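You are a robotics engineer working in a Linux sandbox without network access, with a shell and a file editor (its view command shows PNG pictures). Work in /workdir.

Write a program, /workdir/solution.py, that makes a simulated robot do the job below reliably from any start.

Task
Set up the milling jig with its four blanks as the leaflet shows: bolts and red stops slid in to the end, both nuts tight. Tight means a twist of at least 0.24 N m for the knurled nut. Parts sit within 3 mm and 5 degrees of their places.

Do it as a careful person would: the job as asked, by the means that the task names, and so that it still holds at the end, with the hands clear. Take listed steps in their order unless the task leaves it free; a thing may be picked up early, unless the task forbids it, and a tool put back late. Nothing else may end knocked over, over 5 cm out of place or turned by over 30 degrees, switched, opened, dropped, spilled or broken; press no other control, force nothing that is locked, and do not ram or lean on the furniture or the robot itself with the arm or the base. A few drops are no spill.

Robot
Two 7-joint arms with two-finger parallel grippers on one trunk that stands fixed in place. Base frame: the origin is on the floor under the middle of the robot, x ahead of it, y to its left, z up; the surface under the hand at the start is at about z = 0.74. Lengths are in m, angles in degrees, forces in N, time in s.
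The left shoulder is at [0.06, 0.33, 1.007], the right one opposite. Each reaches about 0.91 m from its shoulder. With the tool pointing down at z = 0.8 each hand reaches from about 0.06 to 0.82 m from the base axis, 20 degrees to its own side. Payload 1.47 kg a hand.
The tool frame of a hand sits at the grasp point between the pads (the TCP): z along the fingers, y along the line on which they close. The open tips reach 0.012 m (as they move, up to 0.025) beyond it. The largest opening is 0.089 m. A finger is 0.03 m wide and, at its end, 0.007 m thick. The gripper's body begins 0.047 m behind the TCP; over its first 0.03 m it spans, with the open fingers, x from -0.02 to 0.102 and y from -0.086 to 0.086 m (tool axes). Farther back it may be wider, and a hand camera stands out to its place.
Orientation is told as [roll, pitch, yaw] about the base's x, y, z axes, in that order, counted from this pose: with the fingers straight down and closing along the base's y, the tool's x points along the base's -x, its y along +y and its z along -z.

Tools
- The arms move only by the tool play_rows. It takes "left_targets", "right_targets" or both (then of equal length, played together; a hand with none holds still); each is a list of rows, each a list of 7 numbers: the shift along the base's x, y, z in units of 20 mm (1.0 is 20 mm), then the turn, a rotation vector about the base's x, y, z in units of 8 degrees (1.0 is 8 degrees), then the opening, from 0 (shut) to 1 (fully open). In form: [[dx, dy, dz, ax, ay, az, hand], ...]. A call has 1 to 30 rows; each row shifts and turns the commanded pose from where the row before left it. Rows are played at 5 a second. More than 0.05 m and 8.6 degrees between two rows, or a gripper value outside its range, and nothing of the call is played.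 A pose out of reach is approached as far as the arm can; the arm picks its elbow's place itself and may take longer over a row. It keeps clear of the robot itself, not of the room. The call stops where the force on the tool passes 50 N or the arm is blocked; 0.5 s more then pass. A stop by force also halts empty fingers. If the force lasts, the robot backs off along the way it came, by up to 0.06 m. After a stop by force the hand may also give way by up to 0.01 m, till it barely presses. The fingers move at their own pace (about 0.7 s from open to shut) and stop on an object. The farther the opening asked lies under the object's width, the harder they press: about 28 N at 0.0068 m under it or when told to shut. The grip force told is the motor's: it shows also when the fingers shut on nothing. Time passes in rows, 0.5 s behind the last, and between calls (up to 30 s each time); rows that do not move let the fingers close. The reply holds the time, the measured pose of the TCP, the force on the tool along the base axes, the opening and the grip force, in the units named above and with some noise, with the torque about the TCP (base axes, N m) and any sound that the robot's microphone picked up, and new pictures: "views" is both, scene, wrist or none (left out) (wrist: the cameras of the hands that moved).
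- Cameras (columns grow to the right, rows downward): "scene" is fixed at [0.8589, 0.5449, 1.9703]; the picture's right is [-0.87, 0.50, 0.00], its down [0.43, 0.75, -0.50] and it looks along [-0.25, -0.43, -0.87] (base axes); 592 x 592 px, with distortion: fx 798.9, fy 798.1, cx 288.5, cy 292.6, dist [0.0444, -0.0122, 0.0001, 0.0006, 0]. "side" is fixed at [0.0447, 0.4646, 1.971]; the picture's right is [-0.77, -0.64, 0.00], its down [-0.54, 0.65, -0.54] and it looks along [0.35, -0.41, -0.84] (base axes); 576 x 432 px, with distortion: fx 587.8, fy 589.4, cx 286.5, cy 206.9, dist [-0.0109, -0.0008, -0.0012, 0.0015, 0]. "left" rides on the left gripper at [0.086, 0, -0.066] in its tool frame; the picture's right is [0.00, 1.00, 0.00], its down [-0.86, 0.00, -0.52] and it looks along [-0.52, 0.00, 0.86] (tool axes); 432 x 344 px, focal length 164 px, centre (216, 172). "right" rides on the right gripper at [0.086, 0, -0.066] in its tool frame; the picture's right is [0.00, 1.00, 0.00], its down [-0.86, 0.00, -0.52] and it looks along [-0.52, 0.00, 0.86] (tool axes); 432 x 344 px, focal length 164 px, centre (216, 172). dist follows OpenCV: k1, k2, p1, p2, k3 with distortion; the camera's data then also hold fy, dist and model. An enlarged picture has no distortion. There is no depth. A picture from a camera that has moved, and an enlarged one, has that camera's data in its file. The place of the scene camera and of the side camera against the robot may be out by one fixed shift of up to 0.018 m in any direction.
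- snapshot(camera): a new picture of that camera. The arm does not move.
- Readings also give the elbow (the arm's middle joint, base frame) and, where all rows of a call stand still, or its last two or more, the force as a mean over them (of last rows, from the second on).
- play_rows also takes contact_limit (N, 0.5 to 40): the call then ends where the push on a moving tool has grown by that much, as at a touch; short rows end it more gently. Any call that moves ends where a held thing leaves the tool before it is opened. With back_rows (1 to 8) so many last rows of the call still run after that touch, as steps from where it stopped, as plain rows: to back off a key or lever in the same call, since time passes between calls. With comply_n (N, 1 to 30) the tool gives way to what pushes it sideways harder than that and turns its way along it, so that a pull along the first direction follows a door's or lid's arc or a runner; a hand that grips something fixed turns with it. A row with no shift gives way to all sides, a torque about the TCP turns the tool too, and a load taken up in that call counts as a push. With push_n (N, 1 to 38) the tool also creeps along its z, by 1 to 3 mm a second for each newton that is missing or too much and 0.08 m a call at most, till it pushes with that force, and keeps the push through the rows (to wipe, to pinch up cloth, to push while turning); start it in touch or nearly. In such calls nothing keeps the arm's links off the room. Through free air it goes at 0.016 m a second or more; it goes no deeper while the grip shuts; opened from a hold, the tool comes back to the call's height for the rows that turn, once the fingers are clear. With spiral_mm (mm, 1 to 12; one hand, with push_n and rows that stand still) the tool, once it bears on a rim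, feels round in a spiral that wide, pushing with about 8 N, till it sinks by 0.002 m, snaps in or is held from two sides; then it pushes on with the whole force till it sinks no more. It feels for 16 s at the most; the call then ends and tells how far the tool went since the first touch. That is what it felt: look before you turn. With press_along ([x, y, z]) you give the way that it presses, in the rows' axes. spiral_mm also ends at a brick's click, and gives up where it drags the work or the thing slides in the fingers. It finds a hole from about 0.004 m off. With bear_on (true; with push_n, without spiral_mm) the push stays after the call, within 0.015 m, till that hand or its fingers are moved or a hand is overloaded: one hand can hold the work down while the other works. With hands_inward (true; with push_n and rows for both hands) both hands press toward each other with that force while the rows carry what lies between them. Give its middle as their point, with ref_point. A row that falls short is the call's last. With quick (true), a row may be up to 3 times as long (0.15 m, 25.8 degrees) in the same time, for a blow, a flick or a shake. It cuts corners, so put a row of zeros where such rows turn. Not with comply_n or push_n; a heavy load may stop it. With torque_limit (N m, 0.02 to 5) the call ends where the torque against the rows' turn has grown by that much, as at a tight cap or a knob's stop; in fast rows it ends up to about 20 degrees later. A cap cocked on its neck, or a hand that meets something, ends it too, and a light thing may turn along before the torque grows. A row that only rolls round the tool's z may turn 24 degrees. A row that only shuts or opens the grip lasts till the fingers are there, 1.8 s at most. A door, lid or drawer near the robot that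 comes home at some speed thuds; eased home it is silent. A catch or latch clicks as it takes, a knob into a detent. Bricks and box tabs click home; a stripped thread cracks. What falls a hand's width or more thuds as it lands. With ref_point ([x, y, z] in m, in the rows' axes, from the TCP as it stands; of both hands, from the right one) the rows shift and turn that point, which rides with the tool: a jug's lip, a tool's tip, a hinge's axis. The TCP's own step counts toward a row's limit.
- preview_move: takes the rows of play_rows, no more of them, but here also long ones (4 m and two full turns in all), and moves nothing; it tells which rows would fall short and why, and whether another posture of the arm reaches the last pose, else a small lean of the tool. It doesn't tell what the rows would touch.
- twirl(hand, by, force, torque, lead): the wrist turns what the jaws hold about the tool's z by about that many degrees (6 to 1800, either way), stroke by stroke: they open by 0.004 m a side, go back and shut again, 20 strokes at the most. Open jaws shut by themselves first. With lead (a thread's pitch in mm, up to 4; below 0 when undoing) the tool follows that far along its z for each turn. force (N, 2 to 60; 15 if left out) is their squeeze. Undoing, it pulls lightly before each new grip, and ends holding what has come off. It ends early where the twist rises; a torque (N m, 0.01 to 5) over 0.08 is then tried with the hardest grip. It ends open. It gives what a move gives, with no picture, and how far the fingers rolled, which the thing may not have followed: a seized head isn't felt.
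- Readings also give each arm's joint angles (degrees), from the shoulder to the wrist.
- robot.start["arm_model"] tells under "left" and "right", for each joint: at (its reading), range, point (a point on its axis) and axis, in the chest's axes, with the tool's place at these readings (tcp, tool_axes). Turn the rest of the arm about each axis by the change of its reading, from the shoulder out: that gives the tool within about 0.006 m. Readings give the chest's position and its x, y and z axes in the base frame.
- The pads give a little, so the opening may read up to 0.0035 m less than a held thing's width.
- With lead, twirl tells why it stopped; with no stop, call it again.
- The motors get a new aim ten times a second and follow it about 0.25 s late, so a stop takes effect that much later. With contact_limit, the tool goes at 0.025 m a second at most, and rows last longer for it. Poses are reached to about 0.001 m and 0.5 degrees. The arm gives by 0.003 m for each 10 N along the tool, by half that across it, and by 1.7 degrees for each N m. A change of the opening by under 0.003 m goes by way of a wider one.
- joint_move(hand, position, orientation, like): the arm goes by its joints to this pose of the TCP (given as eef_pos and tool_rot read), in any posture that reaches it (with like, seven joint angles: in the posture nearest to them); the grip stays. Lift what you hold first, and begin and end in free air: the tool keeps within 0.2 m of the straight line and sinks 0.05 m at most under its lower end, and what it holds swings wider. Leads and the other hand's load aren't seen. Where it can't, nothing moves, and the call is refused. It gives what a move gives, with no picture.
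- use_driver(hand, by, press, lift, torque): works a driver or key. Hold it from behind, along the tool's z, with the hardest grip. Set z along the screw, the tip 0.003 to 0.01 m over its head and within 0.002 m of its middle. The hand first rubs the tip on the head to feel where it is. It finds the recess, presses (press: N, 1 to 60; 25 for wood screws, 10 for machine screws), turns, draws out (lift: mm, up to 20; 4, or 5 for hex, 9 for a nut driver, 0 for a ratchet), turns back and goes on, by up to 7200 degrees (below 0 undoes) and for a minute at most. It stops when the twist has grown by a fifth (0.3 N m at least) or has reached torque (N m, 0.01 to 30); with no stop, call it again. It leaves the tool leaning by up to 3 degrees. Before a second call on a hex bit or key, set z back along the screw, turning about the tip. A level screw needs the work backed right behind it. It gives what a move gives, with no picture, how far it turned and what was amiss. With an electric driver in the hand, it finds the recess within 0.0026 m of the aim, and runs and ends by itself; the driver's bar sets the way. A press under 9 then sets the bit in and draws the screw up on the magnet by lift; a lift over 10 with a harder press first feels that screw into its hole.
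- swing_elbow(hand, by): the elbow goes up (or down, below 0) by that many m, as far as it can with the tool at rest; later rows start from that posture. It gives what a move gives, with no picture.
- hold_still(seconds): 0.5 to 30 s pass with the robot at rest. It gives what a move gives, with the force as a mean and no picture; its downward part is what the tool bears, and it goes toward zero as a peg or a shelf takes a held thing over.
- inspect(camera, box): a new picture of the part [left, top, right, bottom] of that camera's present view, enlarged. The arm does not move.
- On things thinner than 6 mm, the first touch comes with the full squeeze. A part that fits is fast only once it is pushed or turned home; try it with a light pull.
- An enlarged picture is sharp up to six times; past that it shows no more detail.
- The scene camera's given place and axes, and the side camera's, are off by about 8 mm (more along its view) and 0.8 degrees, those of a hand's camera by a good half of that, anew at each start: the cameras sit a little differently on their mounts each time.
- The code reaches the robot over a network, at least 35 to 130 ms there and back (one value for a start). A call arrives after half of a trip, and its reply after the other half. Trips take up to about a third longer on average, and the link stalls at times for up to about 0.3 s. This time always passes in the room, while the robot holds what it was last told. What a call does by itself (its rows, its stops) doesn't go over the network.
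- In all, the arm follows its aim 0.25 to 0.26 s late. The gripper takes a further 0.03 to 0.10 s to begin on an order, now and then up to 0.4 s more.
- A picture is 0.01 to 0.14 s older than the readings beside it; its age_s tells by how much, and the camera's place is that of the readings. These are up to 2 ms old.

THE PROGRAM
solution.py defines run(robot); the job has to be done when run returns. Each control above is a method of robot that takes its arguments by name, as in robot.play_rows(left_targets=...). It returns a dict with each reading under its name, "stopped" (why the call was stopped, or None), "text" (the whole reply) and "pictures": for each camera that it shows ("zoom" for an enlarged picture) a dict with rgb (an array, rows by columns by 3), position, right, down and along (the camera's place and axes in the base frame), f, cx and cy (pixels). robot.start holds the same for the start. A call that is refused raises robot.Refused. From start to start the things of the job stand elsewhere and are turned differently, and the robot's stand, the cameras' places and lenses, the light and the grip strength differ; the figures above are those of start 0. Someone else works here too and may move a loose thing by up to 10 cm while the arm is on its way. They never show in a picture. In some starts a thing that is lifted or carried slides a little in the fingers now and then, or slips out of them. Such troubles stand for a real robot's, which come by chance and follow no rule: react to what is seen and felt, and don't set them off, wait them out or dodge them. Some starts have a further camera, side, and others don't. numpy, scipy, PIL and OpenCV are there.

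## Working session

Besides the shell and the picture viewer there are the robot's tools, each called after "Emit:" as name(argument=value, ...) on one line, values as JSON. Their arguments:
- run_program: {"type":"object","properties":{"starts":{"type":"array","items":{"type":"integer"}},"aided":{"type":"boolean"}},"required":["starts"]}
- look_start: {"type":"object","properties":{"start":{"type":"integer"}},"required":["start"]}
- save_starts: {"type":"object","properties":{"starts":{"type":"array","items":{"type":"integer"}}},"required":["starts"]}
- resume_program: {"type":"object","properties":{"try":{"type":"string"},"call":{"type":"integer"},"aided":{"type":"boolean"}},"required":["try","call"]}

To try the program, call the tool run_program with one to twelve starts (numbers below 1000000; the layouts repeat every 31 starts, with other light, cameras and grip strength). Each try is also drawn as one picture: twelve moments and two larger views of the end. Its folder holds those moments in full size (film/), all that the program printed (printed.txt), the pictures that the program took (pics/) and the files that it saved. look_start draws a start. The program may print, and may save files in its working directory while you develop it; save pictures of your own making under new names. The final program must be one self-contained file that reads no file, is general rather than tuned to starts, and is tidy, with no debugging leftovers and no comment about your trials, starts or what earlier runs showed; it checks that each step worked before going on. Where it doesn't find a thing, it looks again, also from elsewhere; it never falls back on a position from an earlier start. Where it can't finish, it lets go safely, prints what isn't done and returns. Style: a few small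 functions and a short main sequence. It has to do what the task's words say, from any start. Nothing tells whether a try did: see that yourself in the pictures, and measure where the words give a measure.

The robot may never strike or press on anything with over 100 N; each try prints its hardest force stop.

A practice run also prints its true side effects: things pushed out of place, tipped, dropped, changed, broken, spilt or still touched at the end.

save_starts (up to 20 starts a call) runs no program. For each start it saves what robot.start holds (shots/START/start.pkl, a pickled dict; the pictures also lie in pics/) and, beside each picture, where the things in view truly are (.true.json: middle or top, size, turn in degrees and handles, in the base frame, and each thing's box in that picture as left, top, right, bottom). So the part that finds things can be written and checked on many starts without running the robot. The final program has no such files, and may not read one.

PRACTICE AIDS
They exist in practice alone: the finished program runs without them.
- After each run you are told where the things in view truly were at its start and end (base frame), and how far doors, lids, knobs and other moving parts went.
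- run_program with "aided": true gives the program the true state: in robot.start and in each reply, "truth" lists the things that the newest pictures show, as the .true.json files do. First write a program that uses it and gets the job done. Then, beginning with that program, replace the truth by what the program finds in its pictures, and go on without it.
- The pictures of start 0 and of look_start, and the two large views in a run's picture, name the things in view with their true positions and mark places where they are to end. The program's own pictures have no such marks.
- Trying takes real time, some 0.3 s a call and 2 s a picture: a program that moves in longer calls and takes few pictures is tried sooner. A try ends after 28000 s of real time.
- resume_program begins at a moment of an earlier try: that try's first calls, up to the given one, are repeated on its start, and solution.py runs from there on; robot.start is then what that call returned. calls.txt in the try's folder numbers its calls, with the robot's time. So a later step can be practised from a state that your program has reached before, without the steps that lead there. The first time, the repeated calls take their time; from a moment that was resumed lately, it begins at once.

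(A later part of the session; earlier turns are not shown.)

Emit:
run_program(starts=[173,164,186,187,188,189,190,191,192,193,194,196])

```text
start 173: the program ran to its end; ended at 1260 s after 489 calls; force stops 0; side effects: none; picture: runs/034_start173/film.png
truly, at the start (base frame, m): bronze liner middle [0.407, 0.189, 0.757], turned -159.0 degrees; flanged blank middle [0.641, 0.219, 0.771], turned -35.0 degrees; bronze liner middle [0.551, 0.24, 0.757], turned -175.0 degrees; flanged blank middle [0.728, -0.044, 0.771], turned 70.0 degrees; bronze liner middle [0.627, 0.311, 0.757], turned -79.0 degrees; flanged blank middle [0.708, 0.116, 0.771], turned -5.0 degrees; bronze liner middle [0.735, 0.434, 0.757], turned 17.0 degrees; flanged blank middle [0.425, -0.015, 0.771], turned 179.0 degrees; slot bolt middle [0.79, -0.301, 0.79], turned -119.0 degrees; slot stop middle [0.73, -0.212, 0.76], turned -69.0 degrees; bridge clamp middle [0.648, -0.494, 0.747], turned 56.0 degrees; thick washer middle [0.454, -0.114, 0.744], turned -72.0 degrees; slot bolt middle [0.638, -0.271, 0.79], turned -87.0 degrees; slot stop middle [0.54, -0.34, 0.76], turned -102.0 degrees; bridge clamp middle [0.821, -0.427, 0.747], turned 144.0 degrees; thick washer middle [0.79, -0.121, 0.744], turned -78.0 degrees
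truly, at the end (base frame, m): bronze liner middle [0.641, -0.184, 0.777], turned -169.0 degrees; flanged blank middle [0.64, -0.005, 0.791], turned -54.0 degrees; bronze liner middle [0.64, -0.094, 0.777], turned 154.0 degrees; flanged blank middle [0.641, -0.095, 0.791], turned 50.0 degrees; bronze liner middle [0.64, -0.005, 0.777], turned -109.0 degrees; flanged blank middle [0.641, 0.085, 0.791], turned -15.0 degrees; bronze liner middle [0.64, 0.085, 0.777], turned -24.0 degrees; flanged blank middle [0.64, -0.184, 0.791], turned 169.0 degrees; slot bolt middle [0.64, -0.14, 0.811], turned -94.0 degrees; slot stop middle [0.603, -0.14, 0.78], turned -91.0 degrees; bridge clamp middle [0.639, 0.041, 0.829], turned 90.0 degrees; thick washer middle [0.639, 0.04, 0.84], turned -86.0 degrees; slot bolt middle [0.639, 0.04, 0.811], turned -94.0 degrees; slot stop middle [0.602, 0.04, 0.78], turned -90.0 degrees; bridge clamp middle [0.64, -0.14, 0.829], turned 90.0 degrees; thick washer middle [0.639, -0.14, 0.84], turned -79.0 degrees
The jig is set up.

start 164: the program ran to its end; ended at 1276 s after 525 calls; force stops 0; side effects: none; picture: runs/034_start164/film.png
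truly, at the start (base frame, m): bronze liner middle [0.441, 0.221, 0.757], turned 64.0 degrees; flanged blank middle [0.605, 0.305, 0.771], turned -4.0 degrees; bronze liner middle [0.679, 0.318, 0.757], turned -82.0 degrees; flanged blank middle [0.639, 0.419, 0.771], turned -101.0 degrees; bronze liner middle [0.838, 0.352, 0.757], turned 25.0 degrees; flanged blank middle [0.689, 0.2, 0.771], turned -73.0 degrees; bronze liner middle [0.552, 0.512, 0.757], turned -1.0 degrees; flanged blank middle [0.387, 0.351, 0.771], turned -77.0 degrees; slot bolt middle [0.585, -0.115, 0.79], turned -60.0 degrees; slot stop middle [0.725, 0.066, 0.76], turned 138.0 degrees; bridge clamp middle [0.428, -0.429, 0.747], turned -154.0 degrees; thick washer middle [0.415, -0.026, 0.744], turned -178.0 degrees; slot bolt middle [0.657, -0.207, 0.79], turned -95.0 degrees; slot stop middle [0.547, -0.202, 0.76], turned -84.0 degrees; bridge clamp middle [0.803, -0.228, 0.747], turned -66.0 degrees; thick washer middle [0.478, -0.163, 0.744], turned -2.0 degrees
truly, at the end (base frame, m): bronze liner middle [0.59, -0.035, 0.777], turned 45.0 degrees; flanged blank middle [0.59, 0.235, 0.791], turned -24.0 degrees; bronze liner middle [0.59, 0.145, 0.777], turned -101.0 degrees; flanged blank middle [0.589, 0.054, 0.791], turned -141.0 degrees; bronze liner middle [0.59, 0.235, 0.777], turned 14.0 degrees; flanged blank middle [0.59, 0.145, 0.791], turned -83.0 degrees; bronze liner middle [0.589, 0.055, 0.777], turned -51.0 degrees; flanged blank middle [0.59, -0.034, 0.791], turned -116.0 degrees; slot bolt middle [0.59, 0.19, 0.811], turned -94.0 degrees; slot stop middle [0.552, 0.01, 0.78], turned -91.0 degrees; bridge clamp middle [0.59, 0.19, 0.829], turned -90.0 degrees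; thick washer middle [0.59, 0.19, 0.84], turned -149.0 degrees; slot bolt middle [0.589, 0.01, 0.811], turned -94.0 degrees; slot stop middle [0.553, 0.19, 0.78], turned -91.0 degrees; bridge clamp middle [0.589, 0.01, 0.829], turned -90.0 degrees; thick washer middle [0.589, 0.01, 0.84], turned 18.0 degrees
The jig is set up.

start 186: the program ran to its end; ended at 1206 s after 507 calls; force stops 0; side effects: none; picture: runs/034_start186/film.png
truly, at the start (base frame, m): bronze liner middle [0.591, 0.219, 0.757], turned -118.0 degrees; flanged blank middle [0.47, 0.26, 0.771], turned -69.0 degrees; bronze liner middle [0.344, 0.134, 0.757], turned -148.0 degrees; flanged blank middle [0.397, 0.038, 0.771], turned 137.0 degrees; bronze liner middle [0.67, 0.214, 0.757], turned 25.0 degrees; flanged blank middle [0.62, -0.025, 0.771], turned 150.0 degrees; bronze liner middle [0.601, 0.317, 0.757], turned -80.0 degrees; flanged blank middle [0.615, 0.091, 0.771], turned 164.0 degrees; slot bolt middle [0.657, -0.232, 0.79], turned -80.0 degrees; slot stop middle [0.548, -0.287, 0.76], turned -109.0 degrees; bridge clamp middle [0.548, -0.394, 0.747], turned -147.0 degrees; thick washer middle [0.628, -0.327, 0.744], turned -70.0 degrees; slot bolt middle [0.741, -0.256, 0.79], turned -51.0 degrees; slot stop middle [0.449, -0.338, 0.76], turned -118.0 degrees; bridge clamp middle [0.628, -0.128, 0.747], turned -38.0 degrees; thick washer middle [0.482, -0.507, 0.744], turned -58.0 degrees
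truly, at the end (base frame, m): bronze liner middle [0.54, -0.095, 0.777], turned -148.0 degrees; flanged blank middle [0.54, -0.006, 0.791], turned -99.0 degrees; bronze liner middle [0.54, -0.185, 0.777], turned -158.0 degrees; flanged blank middle [0.54, -0.095, 0.791], turned 124.0 degrees; bronze liner middle [0.54, -0.005, 0.777], turned 6.0 degrees; flanged blank middle [0.54, -0.185, 0.791], turned 160.0 degrees; bronze liner middle [0.54, 0.085, 0.777], turned -132.0 degrees; flanged blank middle [0.54, 0.085, 0.791], turned 154.0 degrees; slot bolt middle [0.54, 0.04, 0.811], turned -94.0 degrees; slot stop middle [0.503, -0.139, 0.78], turned -90.0 degrees; bridge clamp middle [0.539, 0.04, 0.829], turned -90.0 degrees; thick washer middle [0.539, -0.14, 0.84], turned 16.0 degrees; slot bolt middle [0.54, -0.14, 0.811], turned -94.0 degrees; slot stop middle [0.503, 0.04, 0.78], turned -91.0 degrees; bridge clamp middle [0.539, -0.14, 0.829], turned -91.0 degrees; thick washer middle [0.539, 0.04, 0.84], turned 2.0 degrees
Trouble: a liner slipped out of the left hand
Trouble: a washer slipped out of the right hand
The jig is set up.

start 187: the program ran to its end; ended at 1226 s after 496 calls; force stops 0; side effects: none; picture: runs/034_start187/film.png
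truly, at the start (base frame, m): bronze liner middle [0.293, 0.4, 0.757], turned 17.0 degrees; flanged blank middle [0.662, 0.146, 0.771], turned -23.0 degrees; bronze liner middle [0.432, 0.446, 0.757], turned -71.0 degrees; flanged blank middle [0.72, 0.577, 0.771], turned 94.0 degrees; bronze liner middle [0.412, 0.091, 0.757], turned 123.0 degrees; flanged blank middle [0.765, 0.481, 0.771], turned -164.0 degrees; bronze liner middle [0.463, 0.337, 0.757], turned 46.0 degrees; flanged blank middle [0.675, 0.292, 0.771], turned -59.0 degrees; slot bolt middle [0.685, -0.188, 0.79], turned -66.0 degrees; slot stop middle [0.663, -0.034, 0.76], turned 164.0 degrees; bridge clamp middle [0.421, -0.099, 0.747], turned -180.0 degrees; thick washer middle [0.654, -0.279, 0.744], turned -142.0 degrees; slot bolt middle [0.621, -0.182, 0.79], turned -99.0 degrees; slot stop middle [0.788, -0.228, 0.76], turned 63.0 degrees; bridge clamp middle [0.6, -0.257, 0.747], turned 85.0 degrees; thick washer middle [0.545, -0.306, 0.744], turned 159.0 degrees
truly, at the end (base frame, m): bronze liner middle [0.59, 0.185, 0.777], turned -32.0 degrees; flanged blank middle [0.59, -0.086, 0.791], turned -43.0 degrees; bronze liner middle [0.59, 0.005, 0.777], turned -122.0 degrees; flanged blank middle [0.591, 0.095, 0.791], turned 104.0 degrees; bronze liner middle [0.59, -0.085, 0.777], turned 112.0 degrees; flanged blank middle [0.591, 0.185, 0.791], turned 176.0 degrees; bronze liner middle [0.591, 0.095, 0.777], turned 16.0 degrees; flanged blank middle [0.591, 0.005, 0.791], turned -89.0 degrees; slot bolt middle [0.59, -0.04, 0.811], turned -94.0 degrees; slot stop middle [0.552, 0.14, 0.78], turned -90.0 degrees; bridge clamp middle [0.59, 0.14, 0.829], turned -90.0 degrees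; thick washer middle [0.59, -0.04, 0.84], turned -128.0 degrees; slot bolt middle [0.589, 0.14, 0.811], turned -94.0 degrees; slot stop middle [0.553, -0.04, 0.78], turned -90.0 degrees; bridge clamp middle [0.59, -0.04, 0.829], turned 90.0 degrees; thick washer middle [0.589, 0.14, 0.84], turned -161.0 degrees
The jig is set up.

start 188: the program ran to its end; ended at 1905 s after 881 calls; force stops 0; side effects: none; picture: runs/034_start188/film.png
truly, at the start (base frame, m): bronze liner middle [0.667, 0.107, 0.757], turned -17.0 degrees; flanged blank middle [0.627, 0.306, 0.771], turned -65.0 degrees; bronze liner middle [0.438, 0.278, 0.757], turned -66.0 degrees; flanged blank middle [0.397, 0.457, 0.771], turned 81.0 degrees; bronze liner middle [0.743, 0.422, 0.757], turned -132.0 degrees; flanged blank middle [0.676, 0.63, 0.771], turned -148.0 degrees; bronze liner middle [0.534, 0.594, 0.757], turned -155.0 degrees; flanged blank middle [0.606, 0.46, 0.771], turned -167.0 degrees; slot bolt middle [0.697, -0.113, 0.79], turned -66.0 degrees; slot stop middle [0.592, -0.132, 0.76], turned -103.0 degrees; bridge clamp middle [0.388, -0.038, 0.747], turned -49.0 degrees; thick washer middle [0.695, -0.039, 0.744], turned 68.0 degrees; slot bolt middle [0.677, -0.184, 0.79], turned -95.0 degrees; slot stop middle [0.477, -0.143, 0.76], turned 52.0 degrees; bridge clamp middle [0.362, -0.13, 0.747], turned -2.0 degrees; thick washer middle [0.52, -0.383, 0.744], turned -179.0 degrees
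truly, at the end (base frame, m): bronze liner middle [0.59, 0.145, 0.777], turned -57.0 degrees; flanged blank middle [0.591, 0.235, 0.791], turned -75.0 degrees; bronze liner middle [0.59, 0.055, 0.777], turned -87.0 degrees; flanged blank middle [0.591, -0.036, 0.791], turned 21.0 degrees; bronze liner middle [0.59, 0.235, 0.777], turned -145.0 degrees; flanged blank middle [0.59, 0.145, 0.791], turned 162.0 degrees; bronze liner middle [0.591, -0.036, 0.777], turned 135.0 degrees; flanged blank middle [0.59, 0.054, 0.791], turned 143.0 degrees; slot bolt middle [0.59, 0.01, 0.811], turned -94.0 degrees; slot stop middle [0.553, 0.01, 0.78], turned -90.0 degrees; bridge clamp middle [0.59, 0.191, 0.829], turned -90.0 degrees; thick washer middle [0.59, 0.191, 0.84], turned 89.0 degrees; slot bolt middle [0.59, 0.191, 0.811], turned -92.0 degrees; slot stop middle [0.553, 0.19, 0.78], turned -91.0 degrees; bridge clamp middle [0.59, 0.01, 0.829], turned 90.0 degrees; thick washer middle [0.59, 0.01, 0.84], turned -137.0 degrees
Trouble: the left hand no longer holds a stop as it took it
Trouble: there is no room for a stop
Trouble: the left hand no longer holds a stop as it took it
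Trouble: a stop slipped out of the right hand
Trouble: the left hand no longer finds a liner where it was
The jig is set up.

start 189: the program ran to its end; ended at 1405 s after 651 calls; force stops 0; side effects: none; picture: runs/034_start189/film.png
truly, at the start (base frame, m): bronze liner middle [0.491, 0.076, 0.757], turned -95.0 degrees; flanged blank middle [0.681, -0.144, 0.771], turned 158.0 degrees; bronze liner middle [0.426, -0.136, 0.757], turned -80.0 degrees; flanged blank middle [0.793, 0.136, 0.771], turned -148.0 degrees; bronze liner middle [0.589, 0.329, 0.757], turned -166.0 degrees; flanged blank middle [0.614, 0.092, 0.771], turned -139.0 degrees; bronze liner middle [0.694, 0.336, 0.757], turned 44.0 degrees; flanged blank middle [0.611, 0.208, 0.771], turned -19.0 degrees; slot bolt middle [0.62, -0.391, 0.79], turned -80.0 degrees; slot stop middle [0.696, -0.268, 0.76], turned -152.0 degrees; bridge clamp middle [0.357, -0.212, 0.747], turned -45.0 degrees; thick washer middle [0.333, -0.304, 0.744], turned -7.0 degrees; slot bolt middle [0.584, -0.48, 0.79], turned -87.0 degrees; slot stop middle [0.639, -0.459, 0.76], turned -77.0 degrees; bridge clamp middle [0.714, -0.573, 0.747], turned -176.0 degrees; thick washer middle [0.476, -0.322, 0.744], turned 45.0 degrees
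truly, at the end (base frame, m): bronze liner middle [0.591, -0.195, 0.777], turned -95.0 degrees; flanged blank middle [0.59, -0.284, 0.791], turned -179.0 degrees; bronze liner middle [0.59, -0.285, 0.777], turned -60.0 degrees; flanged blank middle [0.589, -0.016, 0.791], turned -168.0 degrees; bronze liner middle [0.59, -0.105, 0.777], turned 121.0 degrees; flanged blank middle [0.591, -0.195, 0.791], turned -169.0 degrees; bronze liner middle [0.59, -0.015, 0.777], turned 2.0 degrees; flanged blank middle [0.59, -0.105, 0.791], turned -49.0 degrees; slot bolt middle [0.59, -0.06, 0.811], turned -94.0 degrees; slot stop middle [0.553, -0.06, 0.78], turned -91.0 degrees; bridge clamp middle [0.589, -0.06, 0.829], turned -90.0 degrees; thick washer middle [0.59, -0.06, 0.84], turned 8.0 degrees; slot bolt middle [0.589, -0.24, 0.811], turned -94.0 degrees; slot stop middle [0.552, -0.24, 0.78], turned -91.0 degrees; bridge clamp middle [0.589, -0.24, 0.829], turned 90.0 degrees; thick washer middle [0.588, -0.24, 0.84], turned 53.0 degrees
Trouble: a pin slipped out of the right hand
Trouble: a liner slipped out of the left hand
Trouble: the left hand no longer holds a liner as it took it
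Trouble: a blank slipped out of the right hand
The jig is set up.

start 190: the program ran to its end; ended at 1382 s after 591 calls; force stops 0; side effects: none; picture: runs/034_start190/film.png
truly, at the start (base frame, m): bronze liner middle [0.484, -0.057, 0.757], turned 145.0 degrees; flanged blank middle [0.373, 0.194, 0.771], turned -158.0 degrees; bronze liner middle [0.635, 0.262, 0.757], turned 158.0 degrees; flanged blank middle [0.709, 0.028, 0.771], turned -105.0 degrees; bronze liner middle [0.681, 0.468, 0.757], turned -166.0 degrees; flanged blank middle [0.757, 0.369, 0.771], turned -91.0 degrees; bronze liner middle [0.437, 0.336, 0.757], turned -59.0 degrees; flanged blank middle [0.769, 0.206, 0.771], turned -91.0 degrees; slot bolt middle [0.757, -0.278, 0.79], turned -106.0 degrees; slot stop middle [0.767, -0.143, 0.76], turned 159.0 degrees; bridge clamp middle [0.452, -0.448, 0.747], turned 73.0 degrees; thick washer middle [0.524, -0.342, 0.744], turned 118.0 degrees; slot bolt middle [0.672, -0.366, 0.79], turned -125.0 degrees; slot stop middle [0.722, -0.393, 0.76], turned -15.0 degrees; bridge clamp middle [0.649, -0.311, 0.747], turned 178.0 degrees; thick washer middle [0.534, -0.408, 0.744], turned 166.0 degrees
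truly, at the end (base frame, m): bronze liner middle [0.641, -0.185, 0.777], turned 156.0 degrees; flanged blank middle [0.641, -0.185, 0.791], turned -177.0 degrees; bronze liner middle [0.64, 0.085, 0.777], turned 138.0 degrees; flanged blank middle [0.64, -0.004, 0.791], turned -63.0 degrees; bronze liner middle [0.64, -0.004, 0.777], turned 143.0 degrees; flanged blank middle [0.641, 0.085, 0.791], turned -121.0 degrees; bronze liner middle [0.641, -0.095, 0.777], turned -84.0 degrees; flanged blank middle [0.641, -0.095, 0.791], turned -121.0 degrees; slot bolt middle [0.64, -0.14, 0.811], turned -94.0 degrees; slot stop middle [0.603, -0.14, 0.78], turned -91.0 degrees; bridge clamp middle [0.639, 0.04, 0.829], turned 89.0 degrees; thick washer middle [0.639, -0.14, 0.84], turned -4.0 degrees; slot bolt middle [0.64, 0.04, 0.811], turned -94.0 degrees; slot stop middle [0.603, 0.04, 0.78], turned -91.0 degrees; bridge clamp middle [0.639, -0.14, 0.829], turned -90.0 degrees; thick washer middle [0.639, 0.04, 0.84], turned -174.0 degrees
Trouble: a washer slipped out of the right hand
Trouble: a washer slipped out of the right hand
Trouble: the right hand no longer holds a nut as it took it
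The jig is set up.

start 191: the program ran to its end; ended at 1182 s after 490 calls; force stops 0; side effects: none; picture: runs/034_start191/film.png
truly, at the start (base frame, m): bronze liner middle [0.625, 0.369, 0.757], turned -148.0 degrees; flanged blank middle [0.615, 0.024, 0.771], turned -169.0 degrees; bronze liner middle [0.31, 0.248, 0.757], turned -167.0 degrees; flanged blank middle [0.424, 0.398, 0.771], turned 10.0 degrees; bronze liner middle [0.309, 0.033, 0.757], turned -44.0 degrees; flanged blank middle [0.402, -0.021, 0.771], turned 36.0 degrees; bronze liner middle [0.607, 0.176, 0.757], turned -85.0 degrees; flanged blank middle [0.748, 0.191, 0.771], turned 67.0 degrees; slot bolt middle [0.652, -0.219, 0.79], turned -122.0 degrees; slot stop middle [0.435, -0.334, 0.76], turned -92.0 degrees; bridge clamp middle [0.626, -0.452, 0.747], turned 86.0 degrees; thick washer middle [0.408, -0.403, 0.744], turned -89.0 degrees; slot bolt middle [0.682, -0.405, 0.79], turned -84.0 degrees; slot stop middle [0.612, -0.375, 0.76], turned -86.0 degrees; bridge clamp middle [0.358, -0.275, 0.747], turned 124.0 degrees; thick washer middle [0.349, -0.534, 0.744], turned -179.0 degrees
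truly, at the end (base frame, m): bronze liner middle [0.54, -0.146, 0.777], turned 162.0 degrees; flanged blank middle [0.541, -0.235, 0.791], turned -169.0 degrees; bronze liner middle [0.54, 0.035, 0.777], turned 174.0 degrees; flanged blank middle [0.54, -0.055, 0.791], turned -39.0 degrees; bronze liner middle [0.541, -0.235, 0.777], turned -54.0 degrees; flanged blank middle [0.54, -0.146, 0.791], turned 36.0 degrees; bronze liner middle [0.54, -0.055, 0.777], turned -115.0 degrees; flanged blank middle [0.54, 0.035, 0.791], turned 49.0 degrees; slot bolt middle [0.54, -0.01, 0.811], turned -94.0 degrees; slot stop middle [0.503, -0.19, 0.78], turned -91.0 degrees; bridge clamp middle [0.539, -0.009, 0.829], turned 90.0 degrees; thick washer middle [0.539, -0.19, 0.84], turned -58.0 degrees; slot bolt middle [0.54, -0.19, 0.811], turned -94.0 degrees; slot stop middle [0.503, -0.01, 0.78], turned -91.0 degrees; bridge clamp middle [0.54, -0.189, 0.829], turned 90.0 degrees; thick washer middle [0.539, -0.009, 0.84], turned -111.0 degrees
Trouble: the left hand no longer finds a blank where it was
The jig is set up.

start 192: the program ran to its end; ended at 1126 s after 473 calls; force stops 0; side effects: none; picture: runs/034_start192/film.png
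truly, at the start (base frame, m): bronze liner middle [0.372, 0.071, 0.757], turned -147.0 degrees; flanged blank middle [0.609, 0.033, 0.771], turned -150.0 degrees; bronze liner middle [0.266, 0.277, 0.757], turned -51.0 degrees; flanged blank middle [0.636, 0.268, 0.771], turned -174.0 degrees; bronze liner middle [0.592, 0.408, 0.757], turned -105.0 degrees; flanged blank middle [0.51, 0.303, 0.771], turned -105.0 degrees; bronze liner middle [0.389, 0.223, 0.757], turned -21.0 degrees; flanged blank middle [0.612, 0.117, 0.771], turned 85.0 degrees; slot bolt middle [0.611, -0.207, 0.79], turned -55.0 degrees; slot stop middle [0.417, -0.172, 0.76], turned -83.0 degrees; bridge clamp middle [0.756, -0.285, 0.747], turned 38.0 degrees; thick washer middle [0.586, -0.435, 0.744], turned -52.0 degrees; slot bolt middle [0.555, -0.347, 0.79], turned -128.0 degrees; slot stop middle [0.537, -0.281, 0.76], turned -100.0 degrees; bridge clamp middle [0.448, -0.333, 0.747], turned -171.0 degrees; thick washer middle [0.478, -0.494, 0.744], turned 179.0 degrees
truly, at the end (base frame, m): bronze liner middle [0.54, -0.184, 0.777], turned -157.0 degrees; flanged blank middle [0.541, -0.184, 0.791], turned -150.0 degrees; bronze liner middle [0.54, 0.085, 0.777], turned -81.0 degrees; flanged blank middle [0.54, -0.005, 0.791], turned 153.0 degrees; bronze liner middle [0.54, -0.094, 0.777], turned -156.0 degrees; flanged blank middle [0.541, 0.085, 0.791], turned -135.0 degrees; bronze liner middle [0.54, -0.005, 0.777], turned -41.0 degrees; flanged blank middle [0.54, -0.094, 0.791], turned 65.0 degrees; slot bolt middle [0.54, -0.14, 0.811], turned -93.0 degrees; slot stop middle [0.502, 0.04, 0.78], turned -91.0 degrees; bridge clamp middle [0.54, -0.14, 0.829],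 turned 90.0 degrees; thick washer middle [0.539, 0.04, 0.84], turned -2.0 degrees; slot stop middle [0.503, -0.14, 0.78], turned -91.0 degrees; bridge clamp middle [0.539, 0.04, 0.829], turned -90.0 degrees; thick washer middle [0.54, -0.141, 0.84], turned -168.0 degrees; setting pin middle [0.5, -0.05, 0.785], turned -57.0 degrees
Trouble: a washer slipped out of the right hand
The jig is set up.

start 193: the program ran to its end; ended at 1405 s after 586 calls; force stops 0; side effects: none; picture: runs/034_start193/film.png
truly, at the start (base frame, m): bronze liner middle [0.48, 0.398, 0.757], turned -76.0 degrees; flanged blank middle [0.75, 0.436, 0.771], turned 107.0 degrees; bronze liner middle [0.599, 0.346, 0.757], turned -3.0 degrees; flanged blank middle [0.485, 0.214, 0.771], turned 52.0 degrees; bronze liner middle [0.871, 0.313, 0.757], turned -82.0 degrees; flanged blank middle [0.726, 0.22, 0.771], turned -4.0 degrees; bronze liner middle [0.8, 0.284, 0.757], turned 172.0 degrees; flanged blank middle [0.377, 0.435, 0.771], turned 96.0 degrees; slot bolt middle [0.739, -0.129, 0.79], turned -121.0 degrees; slot stop middle [0.736, -0.078, 0.76], turned -119.0 degrees; bridge clamp middle [0.741, -0.414, 0.747], turned -25.0 degrees; thick washer middle [0.732, 0.014, 0.744], turned 130.0 degrees; slot bolt middle [0.679, -0.271, 0.79], turned -84.0 degrees; slot stop middle [0.624, -0.252, 0.76], turned -105.0 degrees; bridge clamp middle [0.828, -0.261, 0.747], turned 166.0 degrees; thick washer middle [0.479, -0.173, 0.744], turned 25.0 degrees
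truly, at the end (base frame, m): bronze liner middle [0.64, -0.085, 0.777], turned -116.0 degrees; flanged blank middle [0.64, 0.185, 0.791], turned 77.0 degrees; bronze liner middle [0.641, 0.006, 0.777], turned -43.0 degrees; flanged blank middle [0.64, -0.085, 0.791], turned 22.0 degrees; bronze liner middle [0.64, 0.185, 0.777], turned -102.0 degrees; flanged blank middle [0.64, 0.095, 0.791], turned -24.0 degrees; bronze liner middle [0.64, 0.096, 0.777], turned 144.0 degrees; flanged blank middle [0.641, 0.006, 0.791], turned 46.0 degrees; slot bolt middle [0.639, 0.14, 0.811], turned -93.0 degrees; slot stop middle [0.603, -0.04, 0.78], turned -91.0 degrees; bridge clamp middle [0.639, 0.14, 0.829], turned 90.0 degrees; thick washer middle [0.64, -0.04, 0.84], turned 126.0 degrees; slot bolt middle [0.64, -0.04, 0.811], turned -94.0 degrees; slot stop middle [0.602, 0.14, 0.78], turned -90.0 degrees; bridge clamp middle [0.64, -0.04, 0.829], turned -90.0 degrees; thick washer middle [0.639, 0.14, 0.84], turned 45.0 degrees
The jig is set up.

start 194: the program ran to its end; ended at 1211 s after 501 calls; force stops 0; side effects: none; picture: runs/034_start194/film.png
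truly, at the start (base frame, m): bronze liner middle [0.347, 0.244, 0.757], turned 74.0 degrees; flanged blank middle [0.656, 0.009, 0.771], turned -171.0 degrees; bronze liner middle [0.389, 0.132, 0.757], turned 116.0 degrees; flanged blank middle [0.803, 0.386, 0.771], turned -78.0 degrees; bronze liner middle [0.45, 0.357, 0.757], turned 86.0 degrees; flanged blank middle [0.538, 0.281, 0.771], turned -8.0 degrees; bronze liner middle [0.505, 0.547, 0.757], turned 7.0 degrees; flanged blank middle [0.656, 0.465, 0.771], turned -54.0 degrees; slot bolt middle [0.688, -0.154, 0.79], turned -103.0 degrees; slot stop middle [0.667, -0.065, 0.76], turned 113.0 degrees; bridge clamp middle [0.606, -0.39, 0.747], turned 82.0 degrees; thick washer middle [0.629, -0.156, 0.744], turned 91.0 degrees; slot bolt middle [0.548, -0.275, 0.79], turned -120.0 degrees; slot stop middle [0.585, -0.226, 0.76], turned -66.0 degrees; bridge clamp middle [0.368, -0.406, 0.747], turned 110.0 degrees; thick washer middle [0.616, -0.283, 0.744], turned 121.0 degrees
truly, at the end (base frame, m): bronze liner middle [0.591, 0.185, 0.777], turned 74.0 degrees; flanged blank middle [0.59, -0.086, 0.791], turned 179.0 degrees; bronze liner middle [0.59, -0.085, 0.777], turned 105.0 degrees; flanged blank middle [0.59, 0.185, 0.791], turned -118.0 degrees; bronze liner middle [0.59, 0.005, 0.777], turned -143.0 degrees; flanged blank middle [0.59, 0.094, 0.791], turned -28.0 degrees; bronze liner middle [0.59, 0.094, 0.777], turned -44.0 degrees; flanged blank middle [0.59, 0.004, 0.791], turned -104.0 degrees; slot bolt middle [0.59, -0.04, 0.811], turned -92.0 degrees; slot stop middle [0.553, 0.141, 0.78], turned -90.0 degrees; bridge clamp middle [0.59, 0.141, 0.829], turned 90.0 degrees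; thick washer middle [0.59, -0.041, 0.84], turned 97.0 degrees; slot bolt middle [0.59, 0.14, 0.811], turned -94.0 degrees; slot stop middle [0.553, -0.039, 0.78], turned -90.0 degrees; bridge clamp middle [0.59, -0.04, 0.829], turned 89.0 degrees; thick washer middle [0.589, 0.141, 0.84], turned 150.0 degrees
The jig is set up.

start 196: the program ran to its end; ended at 1449 s after 637 calls; force stops 0; side effects: none; picture: runs/034_start196/film.png
truly, at the start (base frame, m): bronze liner middle [0.69, 0.273, 0.757], turned -79.0 degrees; flanged blank middle [0.447, 0.152, 0.771], turned 118.0 degrees; bronze liner middle [0.697, 0.033, 0.757], turned -81.0 degrees; flanged blank middle [0.583, 0.212, 0.771], turned 67.0 degrees; bronze liner middle [0.471, 0.431, 0.757], turned 89.0 degrees; flanged blank middle [0.702, 0.506, 0.771], turned -178.0 degrees; bronze liner middle [0.664, 0.363, 0.757], turned -62.0 degrees; flanged blank middle [0.565, 0.408, 0.771], turned 53.0 degrees; slot bolt middle [0.695, -0.239, 0.79], turned -109.0 degrees; slot stop middle [0.578, -0.23, 0.76], turned -93.0 degrees; bridge clamp middle [0.502, -0.242, 0.747], turned 73.0 degrees; thick washer middle [0.422, -0.041, 0.744], turned -77.0 degrees; slot bolt middle [0.687, -0.165, 0.79], turned -63.0 degrees; slot stop middle [0.658, -0.314, 0.76], turned -117.0 degrees; bridge clamp middle [0.394, -0.128, 0.747], turned 86.0 degrees; thick washer middle [0.474, -0.066, 0.744], turned -21.0 degrees
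truly, at the end (base frame, m): bronze liner middle [0.59, -0.045, 0.777], turned -120.0 degrees; flanged blank middle [0.591, -0.134, 0.791], turned 98.0 degrees; bronze liner middle [0.59, 0.136, 0.777], turned -81.0 degrees; flanged blank middle [0.59, 0.135, 0.791], turned 63.0 degrees; bronze liner middle [0.59, 0.045, 0.777], turned 24.0 degrees; flanged blank middle [0.59, -0.045, 0.791], turned 132.0 degrees; bronze liner middle [0.591, -0.134, 0.777], turned -102.0 degrees; flanged blank middle [0.591, 0.045, 0.791], turned 14.0 degrees; slot bolt middle [0.59, 0.09, 0.811], turned -94.0 degrees; slot stop middle [0.553, -0.089, 0.78], turned -90.0 degrees; bridge clamp middle [0.589, -0.09, 0.829], turned 89.0 degrees; thick washer middle [0.59, 0.09, 0.84], turned -72.0 degrees; slot bolt middle [0.59, -0.09, 0.811], turned -94.0 degrees; slot stop middle [0.553, 0.09, 0.78], turned -90.0 degrees; bridge clamp middle [0.59, 0.09, 0.829], turned 90.0 degrees; thick washer middle [0.589, -0.09, 0.84], turned -33.0 degrees
Trouble: a bolt slipped out of the right hand
Trouble: a bolt slipped out of the right hand
Trouble: the left hand no longer finds a liner where it was
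Trouble: a blank slipped out of the right hand
Trouble: a blank slipped out of the left hand
The jig is set up.
```

```bash
cd /workdir && cp solution.py dev/good_034.py && rm -rf dev/src_034 && cp -r src dev/src_034 && cat dev/nuts.sh && bash dev/nuts.sh 034 | cut -c1-330
```

```text
for d in /workdir/runs/$1_start*; do echo -n "${d##*/}: "; awk '/PLAN.*nut/{f=1} f' $d/log.txt | grep -E "measure stop|measure nut|rolled|'by': -120|PLAN" | sed -E "s/.*measure stop \[ *([-0-9.]+) .*/S\1/; s/.*measure nut \[ *([-0-9.]+) .*/n\1/; s/.*rolled: ([-0-9]+).*/r\1/; s/.*'by': -120.*(TIGHT)?$/UNDO/; s/.*PLAN.*/|/" | cut -c1-5 | tr '\n' ' ' | sed -E 's/\| n[-0-9.]+ (r400)?/|/g; s/UNDO r-120/UNDO/g'; echo; done
034_start164: || r850 r850 r106 r1 S-1.0 n6.99 n-0.3 | r850 r850 r106 r1 S-1.4 S-0.9 n-0.9 
034_start173: | r850 r850 r112 r120 r120 r67 S-0.9 n-6. n-0.4 | r850 r850 r79 r11 S-0.5 n-6. n-0.3 
034_start186: | r850 r850 r142 r1 S-0.6 n-6. n0.25 | r850 r850 r113 r1 S-0.4 n-6. n0.21 
034_start187: || r850 r850 r115 r22 S-0.9 n4.44 n-0.4 | r850 r850 r110 r1 S-0.5 n-5.8 n0.10 
034_start188: | r850 r850 r101 r1 S-0.2 n1.45 n-0.3 | r850 r850 r106 r1 S-0.8 S-0.4 n-0.0 
034_start189: | r850 r850 r115 r1 S-0.1 n-6. n0.18 | r850 r850 r115 r1 S-0.7 n-6. n-0.5 
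034_start190: || r850 r850 r130 r17 S-0.4 n-6. n-0.0 || r850 r850 r106 r18 S-0.1 n-6. n-0.3 
034_start191: | r850 r850 r112 r2 S-0.2 S-0.2 n-0.0 | r850 r850 r113 r2 S-0.3 n-6. n-0.0 
034_start192: | r850 r850 r107 r17 S-1.0 n-6. n-0.9 | r850 r850 r113 r17 S-0.1 n-6. n0.18 
034_start193: || r850 r850 r110 r2 S-0.6 n-6. n-1.0 | r850 r850 r106 r1 S-0.8 n4.60 n0.21 
034_start194: | r850 r850 r140 r2 S-0.6 n-6. n-0.6 | r850 r850 r85 r1 S-0.2 n-6. n0.33 
034_start196: | r850 r850 r107 r1 S-0.8 n-6. n-0.2 | r850 r850 r112 r11 S-0.2 n-6. n-0.2 
```

View /workdir/runs/034_start188/film.png

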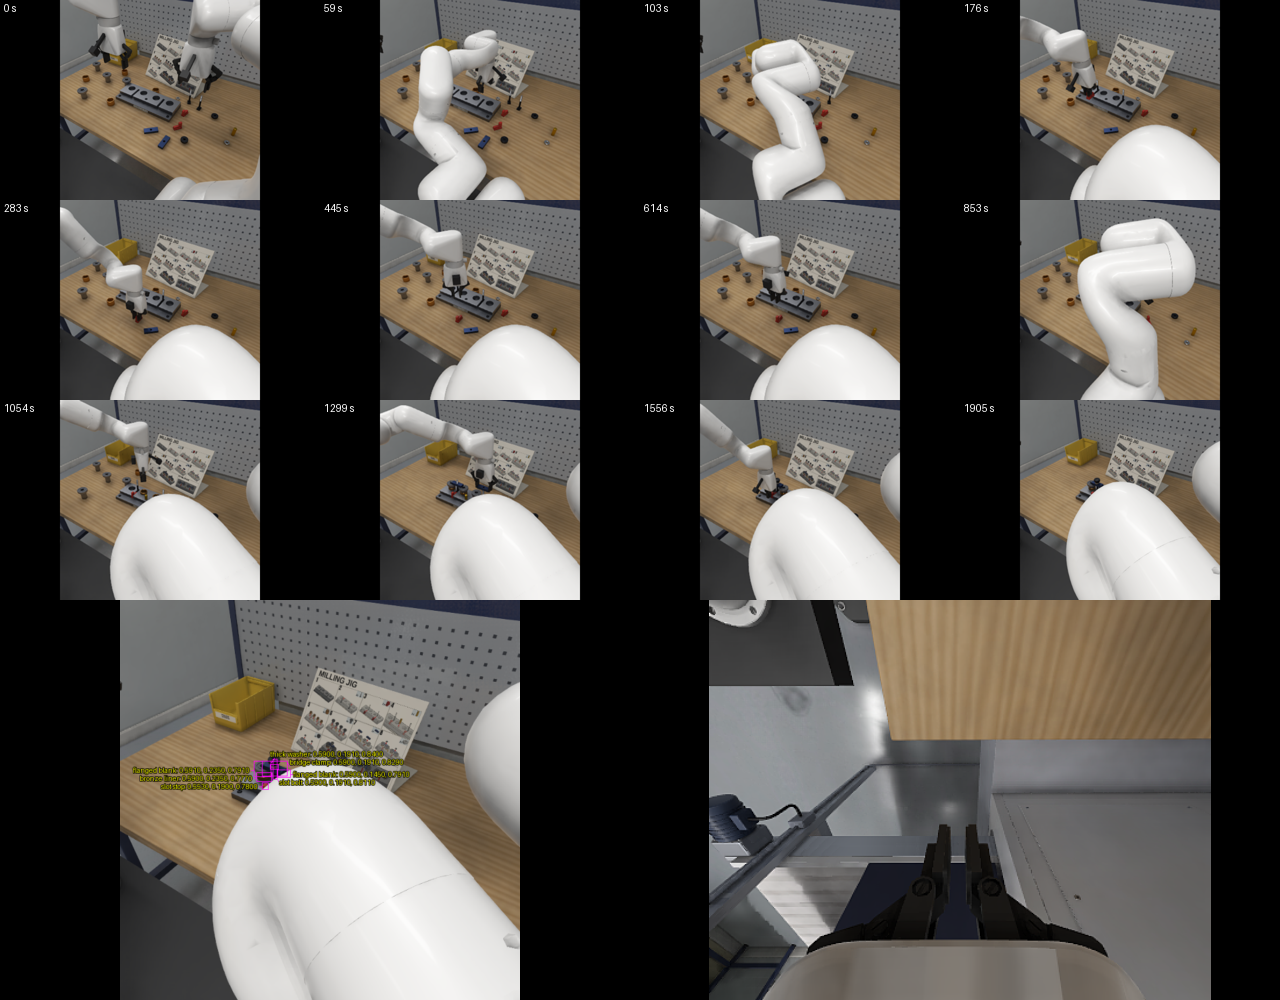

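```bash
cd /workdir && python dev/brief.py 034_start188 | cut -c1-220 | head -120
```

```text
== 034_start188
  67    !! missing []
  67 bolt   r r7.0 L12 w10 s0 |m 0.1,0.0 1d q0.73 |h -0.0,-0.1,0.0 1,0,0 q0.61/0.55/0.45 j0.6 q0.88 apr 0.1,0.1,-0.5 sli 0.3,-0.1,-0.1 |m 0.5,-0.4 8d q0.61
 114 bolt   r r7.0 L0 w10 s0 |m -0.2,-0.2 -0d q0.76 |h -0.1,-0.0,0.0 -1,0,-0 q0.63/0.61/0.54 j0.5 q0.87 apr 0.0,-0.0,-0.6 sli -0.3,-0.3,-0.3 |m 0.1,-0.4 -4d q0.69
 148 stop   l r7.0 L0 w11 s0 |m -0.2,0.1 -0d q0.75 |h 2.7,-0.6,3.3 -0,6,0 q0.43/0.39/0.50
 173    !! TROUBLE the left hand no longer holds a stop as it took it
       |h -0.1,0.4,0.0 -0,-0,0 q0.62/0.57/0.49 set -1.1,-0.8,0.4
 194    !! recognise stop [0.4186 0.0994 0.7599] 0 0.1975 [0.6674 0.2711 0.2692 0.1247 0.2177 0.2183]
 194    !! found stop [0.4186 0.0994] 0
 200    !! missing []
 200 stop   l r7.0 L0 w11 s0 ASIDE |m -0.3,0.3 -0d q0.77 |h -0.1,-0.3,-0.0 0,-0,-0 q0.70/0.69/0.62 set 0.2,0.3,0.0
 231    !! recognise stop [0.4205 0.0599 0.7599] 0 -0.001663 [0.6643 0.2734 0.2569 0.1907 0.1937 0.2051]
 231    !! found stop [0.4205 0.0599] 0
 231 stop   l r7.0 L0 w11 s0 ASIDE |m -0.1,0.1 -0d q0.74 |h -0.1,-0.4,-0.0 0,0,-0 q0.72/0.70/0.63 set -0.5,1.2,-0.1
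 268    !! recognise stop [0.42   0.0607 0.7599] 0 0.2723 [0.664 0.2552 0.2591 0.16 0.2056 0.2047]
 268    !! found stop [0.42   0.0607] 0
 268 stop   l r7.0 L0 w11 s0 ASIDE |m -0.1,0.2 -0d q0.71 |h -0.4,-0.1,-0.0 -0,-0,0 q0.70/0.66/0.58 set -0.6,-0.8,-0.1
 304    !! recognise stop [0.4196 0.0589 0.7599] 0 0.3309 [0.6328 0.2573 0.2556 0.2041 0.2113 0.2109]
 304    !! found stop [0.4196 0.0589] 0
 304 stop   l r7.0 L0 w11 s0 ASIDE |m 0.2,0.4 -0d q0.77 |h -0.4,-0.0,-0.0 0,0,0 q0.71/0.67/0.60 set 0.3,-0.8,0.4
 340    !! recognise stop [0.4204 0.0589 0.7599] 0 -0.3368 [0.6665 0.2594 0.2617 0.1893 0.2185 0.204]
 340    !! found stop [0.4204 0.0589] 0
 340 stop   l r7.0 L0 w11 s0 ASIDE |m 0.0,0.2 -0d q0.73 |h -0.7,0.2,-0.0 0,-0,-0 q0.69/0.68/0.60 set 0.7,0.2,-0.0
 377    !! recognise stop [0.4211 0.0602 0.7599] 0 -0.1047 [0.6693 0.2351 0.2325 0.1562 0.2354 0.211]
 377    !! found stop [0.4211 0.0602] 0
 377 stop   l r7.0 L0 w11 s0 ASIDE |m 0.0,0.2 -0d q0.72 |h -0.7,-0.3,1.1 -0,0,-0 q0.69/0.69/0.61 set 0.4,-0.1,-1.0
 414    !! recognise stop [0.4208 0.0598 0.7599] 0 0.6041 [0.6597 0.2465 0.257 0.1717 0.1735 0.2229]
 414    !! found stop [0.4208 0.0598] 0
 414 stop   l r7.0 L0 w11 s0 ASIDE |m 0.1,0.2 -0d q0.76 |h -0.7,-0.0,0.0 -0,-0,-0 q0.74/0.70/0.61 set 0.4,-0.9,-0.3
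 453    !! recognise stop [0.4204 0.0594 0.7599] 0 0.1017 [0.6509 0.262 0.2511 0.1704 0.1934 0.2156]
 453    !! found stop [0.4204 0.0594] 0
 453 stop   l r7.0 L0 w11 s0 ASIDE |m 0.4,0.5 -0d q0.71 |h -0.6,0.2,-0.0 -0,-0,-0 q0.70/0.69/0.61 set 0.3,0.8,-0.4
 489    !! recognise stop [0.4204 0.0606 0.7599] 0 -0.01658 [0.6532 0.2614 0.2618 0.1701 0.1872 0.1975]
 489    !! found stop [0.4204 0.0606] 0
 489    !! TROUBLE there is no room for a stop
 498    !! missing []
 498 stop   l r7.0 L0 w11 s0 ASIDE |m 0.1,0.1 -0d q0.74 |h -0.9,-0.2,0.0 0,-0,0 q0.72/0.67/0.60 set -0.4,-0.7,-0.3
 530    !! recognise stop [0.4202 0.0588 0.7599] 0 0.7989 [0.6498 0.2492 0.2509 0.1732 0.1852 0.2198]
 530    !! found stop [0.4202 0.0588] 0
 530 stop   l r7.0 L0 w11 s0 ASIDE |m 0.0,0.3 -0d q0.73 |h -0.8,-0.3,0.0 0,0,0 q0.69/0.65/0.58 set -1.3,-0.4,0.1
 567    !! recognise stop [0.4192 0.0591 0.7599] 0 0.163 [0.6579 0.2537 0.2441 0.1911 0.2129 0.214]
 567    !! found stop [0.4192 0.0591] 0
 567 stop   l r7.0 L0 w11 s0 ASIDE |m -0.2,0.2 -0d q0.77 |h -0.3,-0.1,0.0 -0,0,0 q0.68/0.67/0.59 set 0.6,-0.2,-0.2
 604    !! recognise stop [0.4208 0.0597 0.7599] 0 0.07967 [0.6628 0.2527 0.262 0.1858 0.1747 0.2166]
 604    !! found stop [0.4208 0.0597] 0
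 604 stop   l r7.0 L0 w11 s0 ASIDE |m 0.1,0.3 -0d q0.72 |h -0.5,-0.2,0.0 -0,0,0 q0.63/0.63/0.56 set 0.5,0.5,-0.1
 642    !! recognise stop [0.4207 0.0601 0.7599] 0 0.1698 [0.64 0.2602 0.2537 0.169 0.1963 0.2053]
 642    !! found stop [0.4207 0.0601] 0
 642 stop   l r7.0 L0 w11 s0 ASIDE |m -0.3,0.2 -0d q0.76 |h -13.1,-1.0,11.1 0,23,0 q0.39/0.31/0.48
 664    !! TROUBLE the left hand no longer holds a stop as it took it
       |h 0.4,-0.3,-0.0 0,-0,0 q0.58/0.53/0.54 set 0.1,-0.6,2.5
 686    !! recognise stop [0.4207 0.056  0.7599] 0 -44.9 [0.6773 0.3407 0.2942 0.1825 0.1973 0.2196]
 686    !! found stop [0.4207 0.056 ] 0
 694    !! missing []
 694 stop   l r4.1 L12 w11 s10 |m 0.3,0.0 -1d q0.74 |h -0.7,0.3,-0.0 0,-0,-0 q0.74/0.69/0.53 j0.2 q0.82 apr 0.0,0.2,-0.4 sli -0.6,0.0,-0.3 |m 0.8,-0.4 -1d q0.53
 724 stop   r r7.0 L0 w11 s0 |m -0.2,0.4 -0d q0.66
 742    !! . play_rows {'right_targets': 11} [ 563.6 -107.   933.2] [-10.2   0.2   0.2] F [-1.   3.8  0.5] M [-0.29 -0.12  0.02] o 0 j [  39   18  -18  101    6   62 -150] stopped in row 8 (right hand): the held thing le
 742    !! TROUBLE a stop slipped out of the right hand
 757    !! recognise stop [ 0.5339 -0.1202  0.748 ] 98 42.77 [0.339 0.4794 0.696 0.2121 0.2051 0.201]
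 757    !! found stop [ 0.5473 -0.1347] 98
 757    !! missing []
 770 stop   l r3.6 L12 w16 s0 ASIDE |m -0.5,0.6 0d q0.61 |h -0.1,-0.0,0.0 -0,0,0 q0.63/0.61/0.54 set -0.5,0.4,-0.2
 817    !! recognise stop [ 0.5393 -0.179   0.748 ] 98 177.8 [0.3134 0.4282 0.6959 0.2189 0.2248 0.2131]
 817    !! found stop [ 0.5401 -0.1593] 98
 827 stop   r r7.0 L60 w16 s7 ASIDE |m 0.3,0.6 -0d q0.62 |h -0.2,0.4,1.9 -0,-0,0 q0.58/0.59/0.49 set 1.3,0.3,0.5
 862    !! recognise stop [ 0.5396 -0.179   0.7599] 0 -137 [0.6939 0.2841 0.2635 0.1477 0.1643 0.2135]
 862    !! found stop [ 0.5396 -0.179 ] 0
 862 stop   r r7.0 L0 w11 s0 |m -0.3,-0.4 -1d q0.73 |h 0.1,0.3,0.0 -0,0,-0 q0.53/0.48/0.41 j0.4 q0.87 apr 0.2,0.2,-0.6 sli 0.6,-0.3,-0.4 |m 0.6,-0.5 -1d q0.63
 904 pin    r r7.0 L0 w16 s0 |m -0.4,0.1 0d q0.79 |h 0.1,-0.1,0.0 -0,0,0 q0.68/0.64/0.47 j0.3 q0.89 low 1.9,3.3,19.3 |h -1.0,0.5,-0.0 -0,0,-0 q0.67/0.59/0.45 low 1.3,3.0,19.4 |h -1.1,0.5,-0.0 -0,-0,0 q0.66/0.56/0.45 low 
 947    !! . play_rows {'right_targets': 2, 'push_n': 12, 'spiral_mm': 3, 'press_along': [0, 0, -1]} [550.8 100.2 812.1] [-139.9    0.5   -0.4] F [-0.5 -0.5  0.5] M [ 0.01 -0.01 -0.04] o 0.0159 j [ 32  46  13  78 -10  57
 947    !! | the right tool went since the first touch: [0.0018, 0.002, -0.0204]
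       SPIRAL 0.5,0.0,-1.5 low 0.5,0.2,-1.5 |m 0.5,0.2 -0d q0.77
 952 liner  l r7.0 L0 w44 s0 |m -0.3,-0.2 0d q0.84 |h 0.6,0.1,-0.0 -0,-0,-0 q0.76/0.70/0.65 j0.3 q0.85 low 1.2,0.5,-0.1 |m 0.8,0.7 -0d q0.90
 984 liner  l r7.0 L0 w44 s0 |m -0.3,0.7 0d q0.84 |h -0.2,0.2,0.0 0,-0,0 q0.77/0.72/0.66 j0.1 q0.82 low 0.1,-0.3,-0.1 |m -0.0,-0.2 -0d q0.88
1007 liner  l r7.0 L0 w44 s0 |m 1.0,2.0 0d q0.01
1015    !! TROUBLE the left hand no longer finds a liner where it was
1028    !! recognise liner [0.7964 0.3397 0.7565] 0 0 [0.8597 0.3594]
1028    !! found liner [0.7964 0.3397] 0
1028    !! missing []
1028 liner  l r7.0 L0 w44 s0 |m 0.1,0.2 0d q0.80 |h 0.4,0.0,0.0 0,0,-0 q0.78/0.73/0.66 j0.2 q0.82 low 0.5,0.2,0.0 |m 0.4,0.4 -0d q0.85
1054 liner  l r7.0 L12 w44 s0 ASIDE |m 0.0,0.3 0d q0.79 |h -0.1,-0.1,0.0 -0,0,-0 q0.72/0.69/0.62 set 1.8,-0.3,0.1
1092    !! recognise liner [0.4216 0.0994 0.7565] 0 0 [0.8707 0.3672]
1092    !! found liner [0.4216 0.0994] 0
1092 liner  l r7.0 L0 w44 s0 |m 0.2,0.4 0d q0.74 |h 0.9,0.1,-0.0 -0,0,-0 q0.75/0.72/0.66 j0.4 q0.79 low 0.5,-0.0,0.6 |m -0.1,0.5 -0d q0.85
1117 blank  l r7.0 L0 w58 s0 |m 0.1,0.4 0d q0.80 |h -0.3,-0.1,-0.0 -0,0,-0 q0.69/0.63/0.55 j0.5 q0.83 low 0.8,-0.7,-0.7 |m 0.7,-0.9 -0d q0.82
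1145 blank  l r7.0 L0 w58 s0 |m -0.1,-0.4 0d q0.71 |h -0.3,0.0,0.0 -0,-0,-0 q0.72/0.67/0.59 j0.3 q0.78 low 0.2,-0.6,-0.1 |m -0.1,-0.7 -0d q0.83
1172 blank  l r7.0 L0 w58 s0 |m -0.4,-0.1 0d q0.76 |h -0.2,0.2,-0.0 0,0,0 q0.68/0.62/0.55 j0.4 q0.79 low 0.2,0.7,0.4 |m 0.3,0.4 -0d q0.80
1201 blank  l r7.0 L0 w58 s0 |m -0.2,0.2 0d q0.70 |h -0.1,0.2,0.0 -0,0,0 q0.71/0.66/0.59 j0.1 q0.77 low 0.8,0.1,0.0 |m 0.9,-0.1 -0d q0.81
1224 clamp  l r7.0 L0 w26 s0 pus 12.8,-0.9,0.4 |m -0.0,0.2 0d q0.84 |h 0.1,0.1,-0.0 -0,0,-0 q0.78/0.72/0.69 j0.2 q0.80 b0.7,-0.9 q0.48 low 0.0,0.1,-0.3 |m 0.6,-1.0 -0d q0.80
1265 clamp  l r7.0 L0 w72 s0 pus 12.9,-0.6,0.7 |m -0.1,-0.0 0d q0.88 |h -0.4,-0.0,-0.0 0,-0,-0 q0.84/0.79/0.72 j0.5 q0.85 b0.6,-0.0 q0.57 low 0.6,-0.6,-0.1 |m 0.5,-0.7 -0d q0.80
1306 washer l r7.0 L12 w25 s5 |m -0.6,0.2 0d q0.69 |h -0.2,-0.0,-0.0 0,-0,0 q0.66/0.62/0.56 j0.7 q0.84 b0.1,-0.2 q0.45 low 0.2,0.5,-0.6 |m 0.7,-0.1 -0d q0.70
1329 washer r r7.0 L0 w25 s0 |m 0.3,-0.1 0d q0.79 |h 0.1,0.5,-0.0 -0,-0,-0 q0.77/0.72/0.64 j0.6 q0.78 b0.4,-0.4 q0.33 low 0.6,-0.2,-0.7 |m 0.9,-0.5 -0d q0.76
1356 nut    l r7.0 L0 w36 s0 |m -0.0,0.3 0d q0.66 |h -0.3,0.1,0.0 0,-0,0 q0.66/0.63/0.56 j0.4 q0.82 b0.2,-0.5 q0.44 low 0.1,-0.5,0.1  tw400  tw850  tw850 pus 10.8,0.5,1.7 T tw101 T tw1 pus 10.2,1.1,-0.5 |m -0.2,-0.7 -3d 
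1631 nut    r r7.0 L0 w36 s0 |m 0.2,-0.6 0d q0.71 |h 0.0,0.4,0.0 0,0,-0 q0.68/0.63/0.57 j0.3 q0.77 b0.3,-0.3 q0.43 low 0.4,-0.0,0.2  tw400  tw850  tw850 pus 10.7,1.9,0.8 T tw106 T tw1 pus 9.5,-0.2,2.2 |m -0.9,1.3 2d q0.6
end  1905 1393  133 
```

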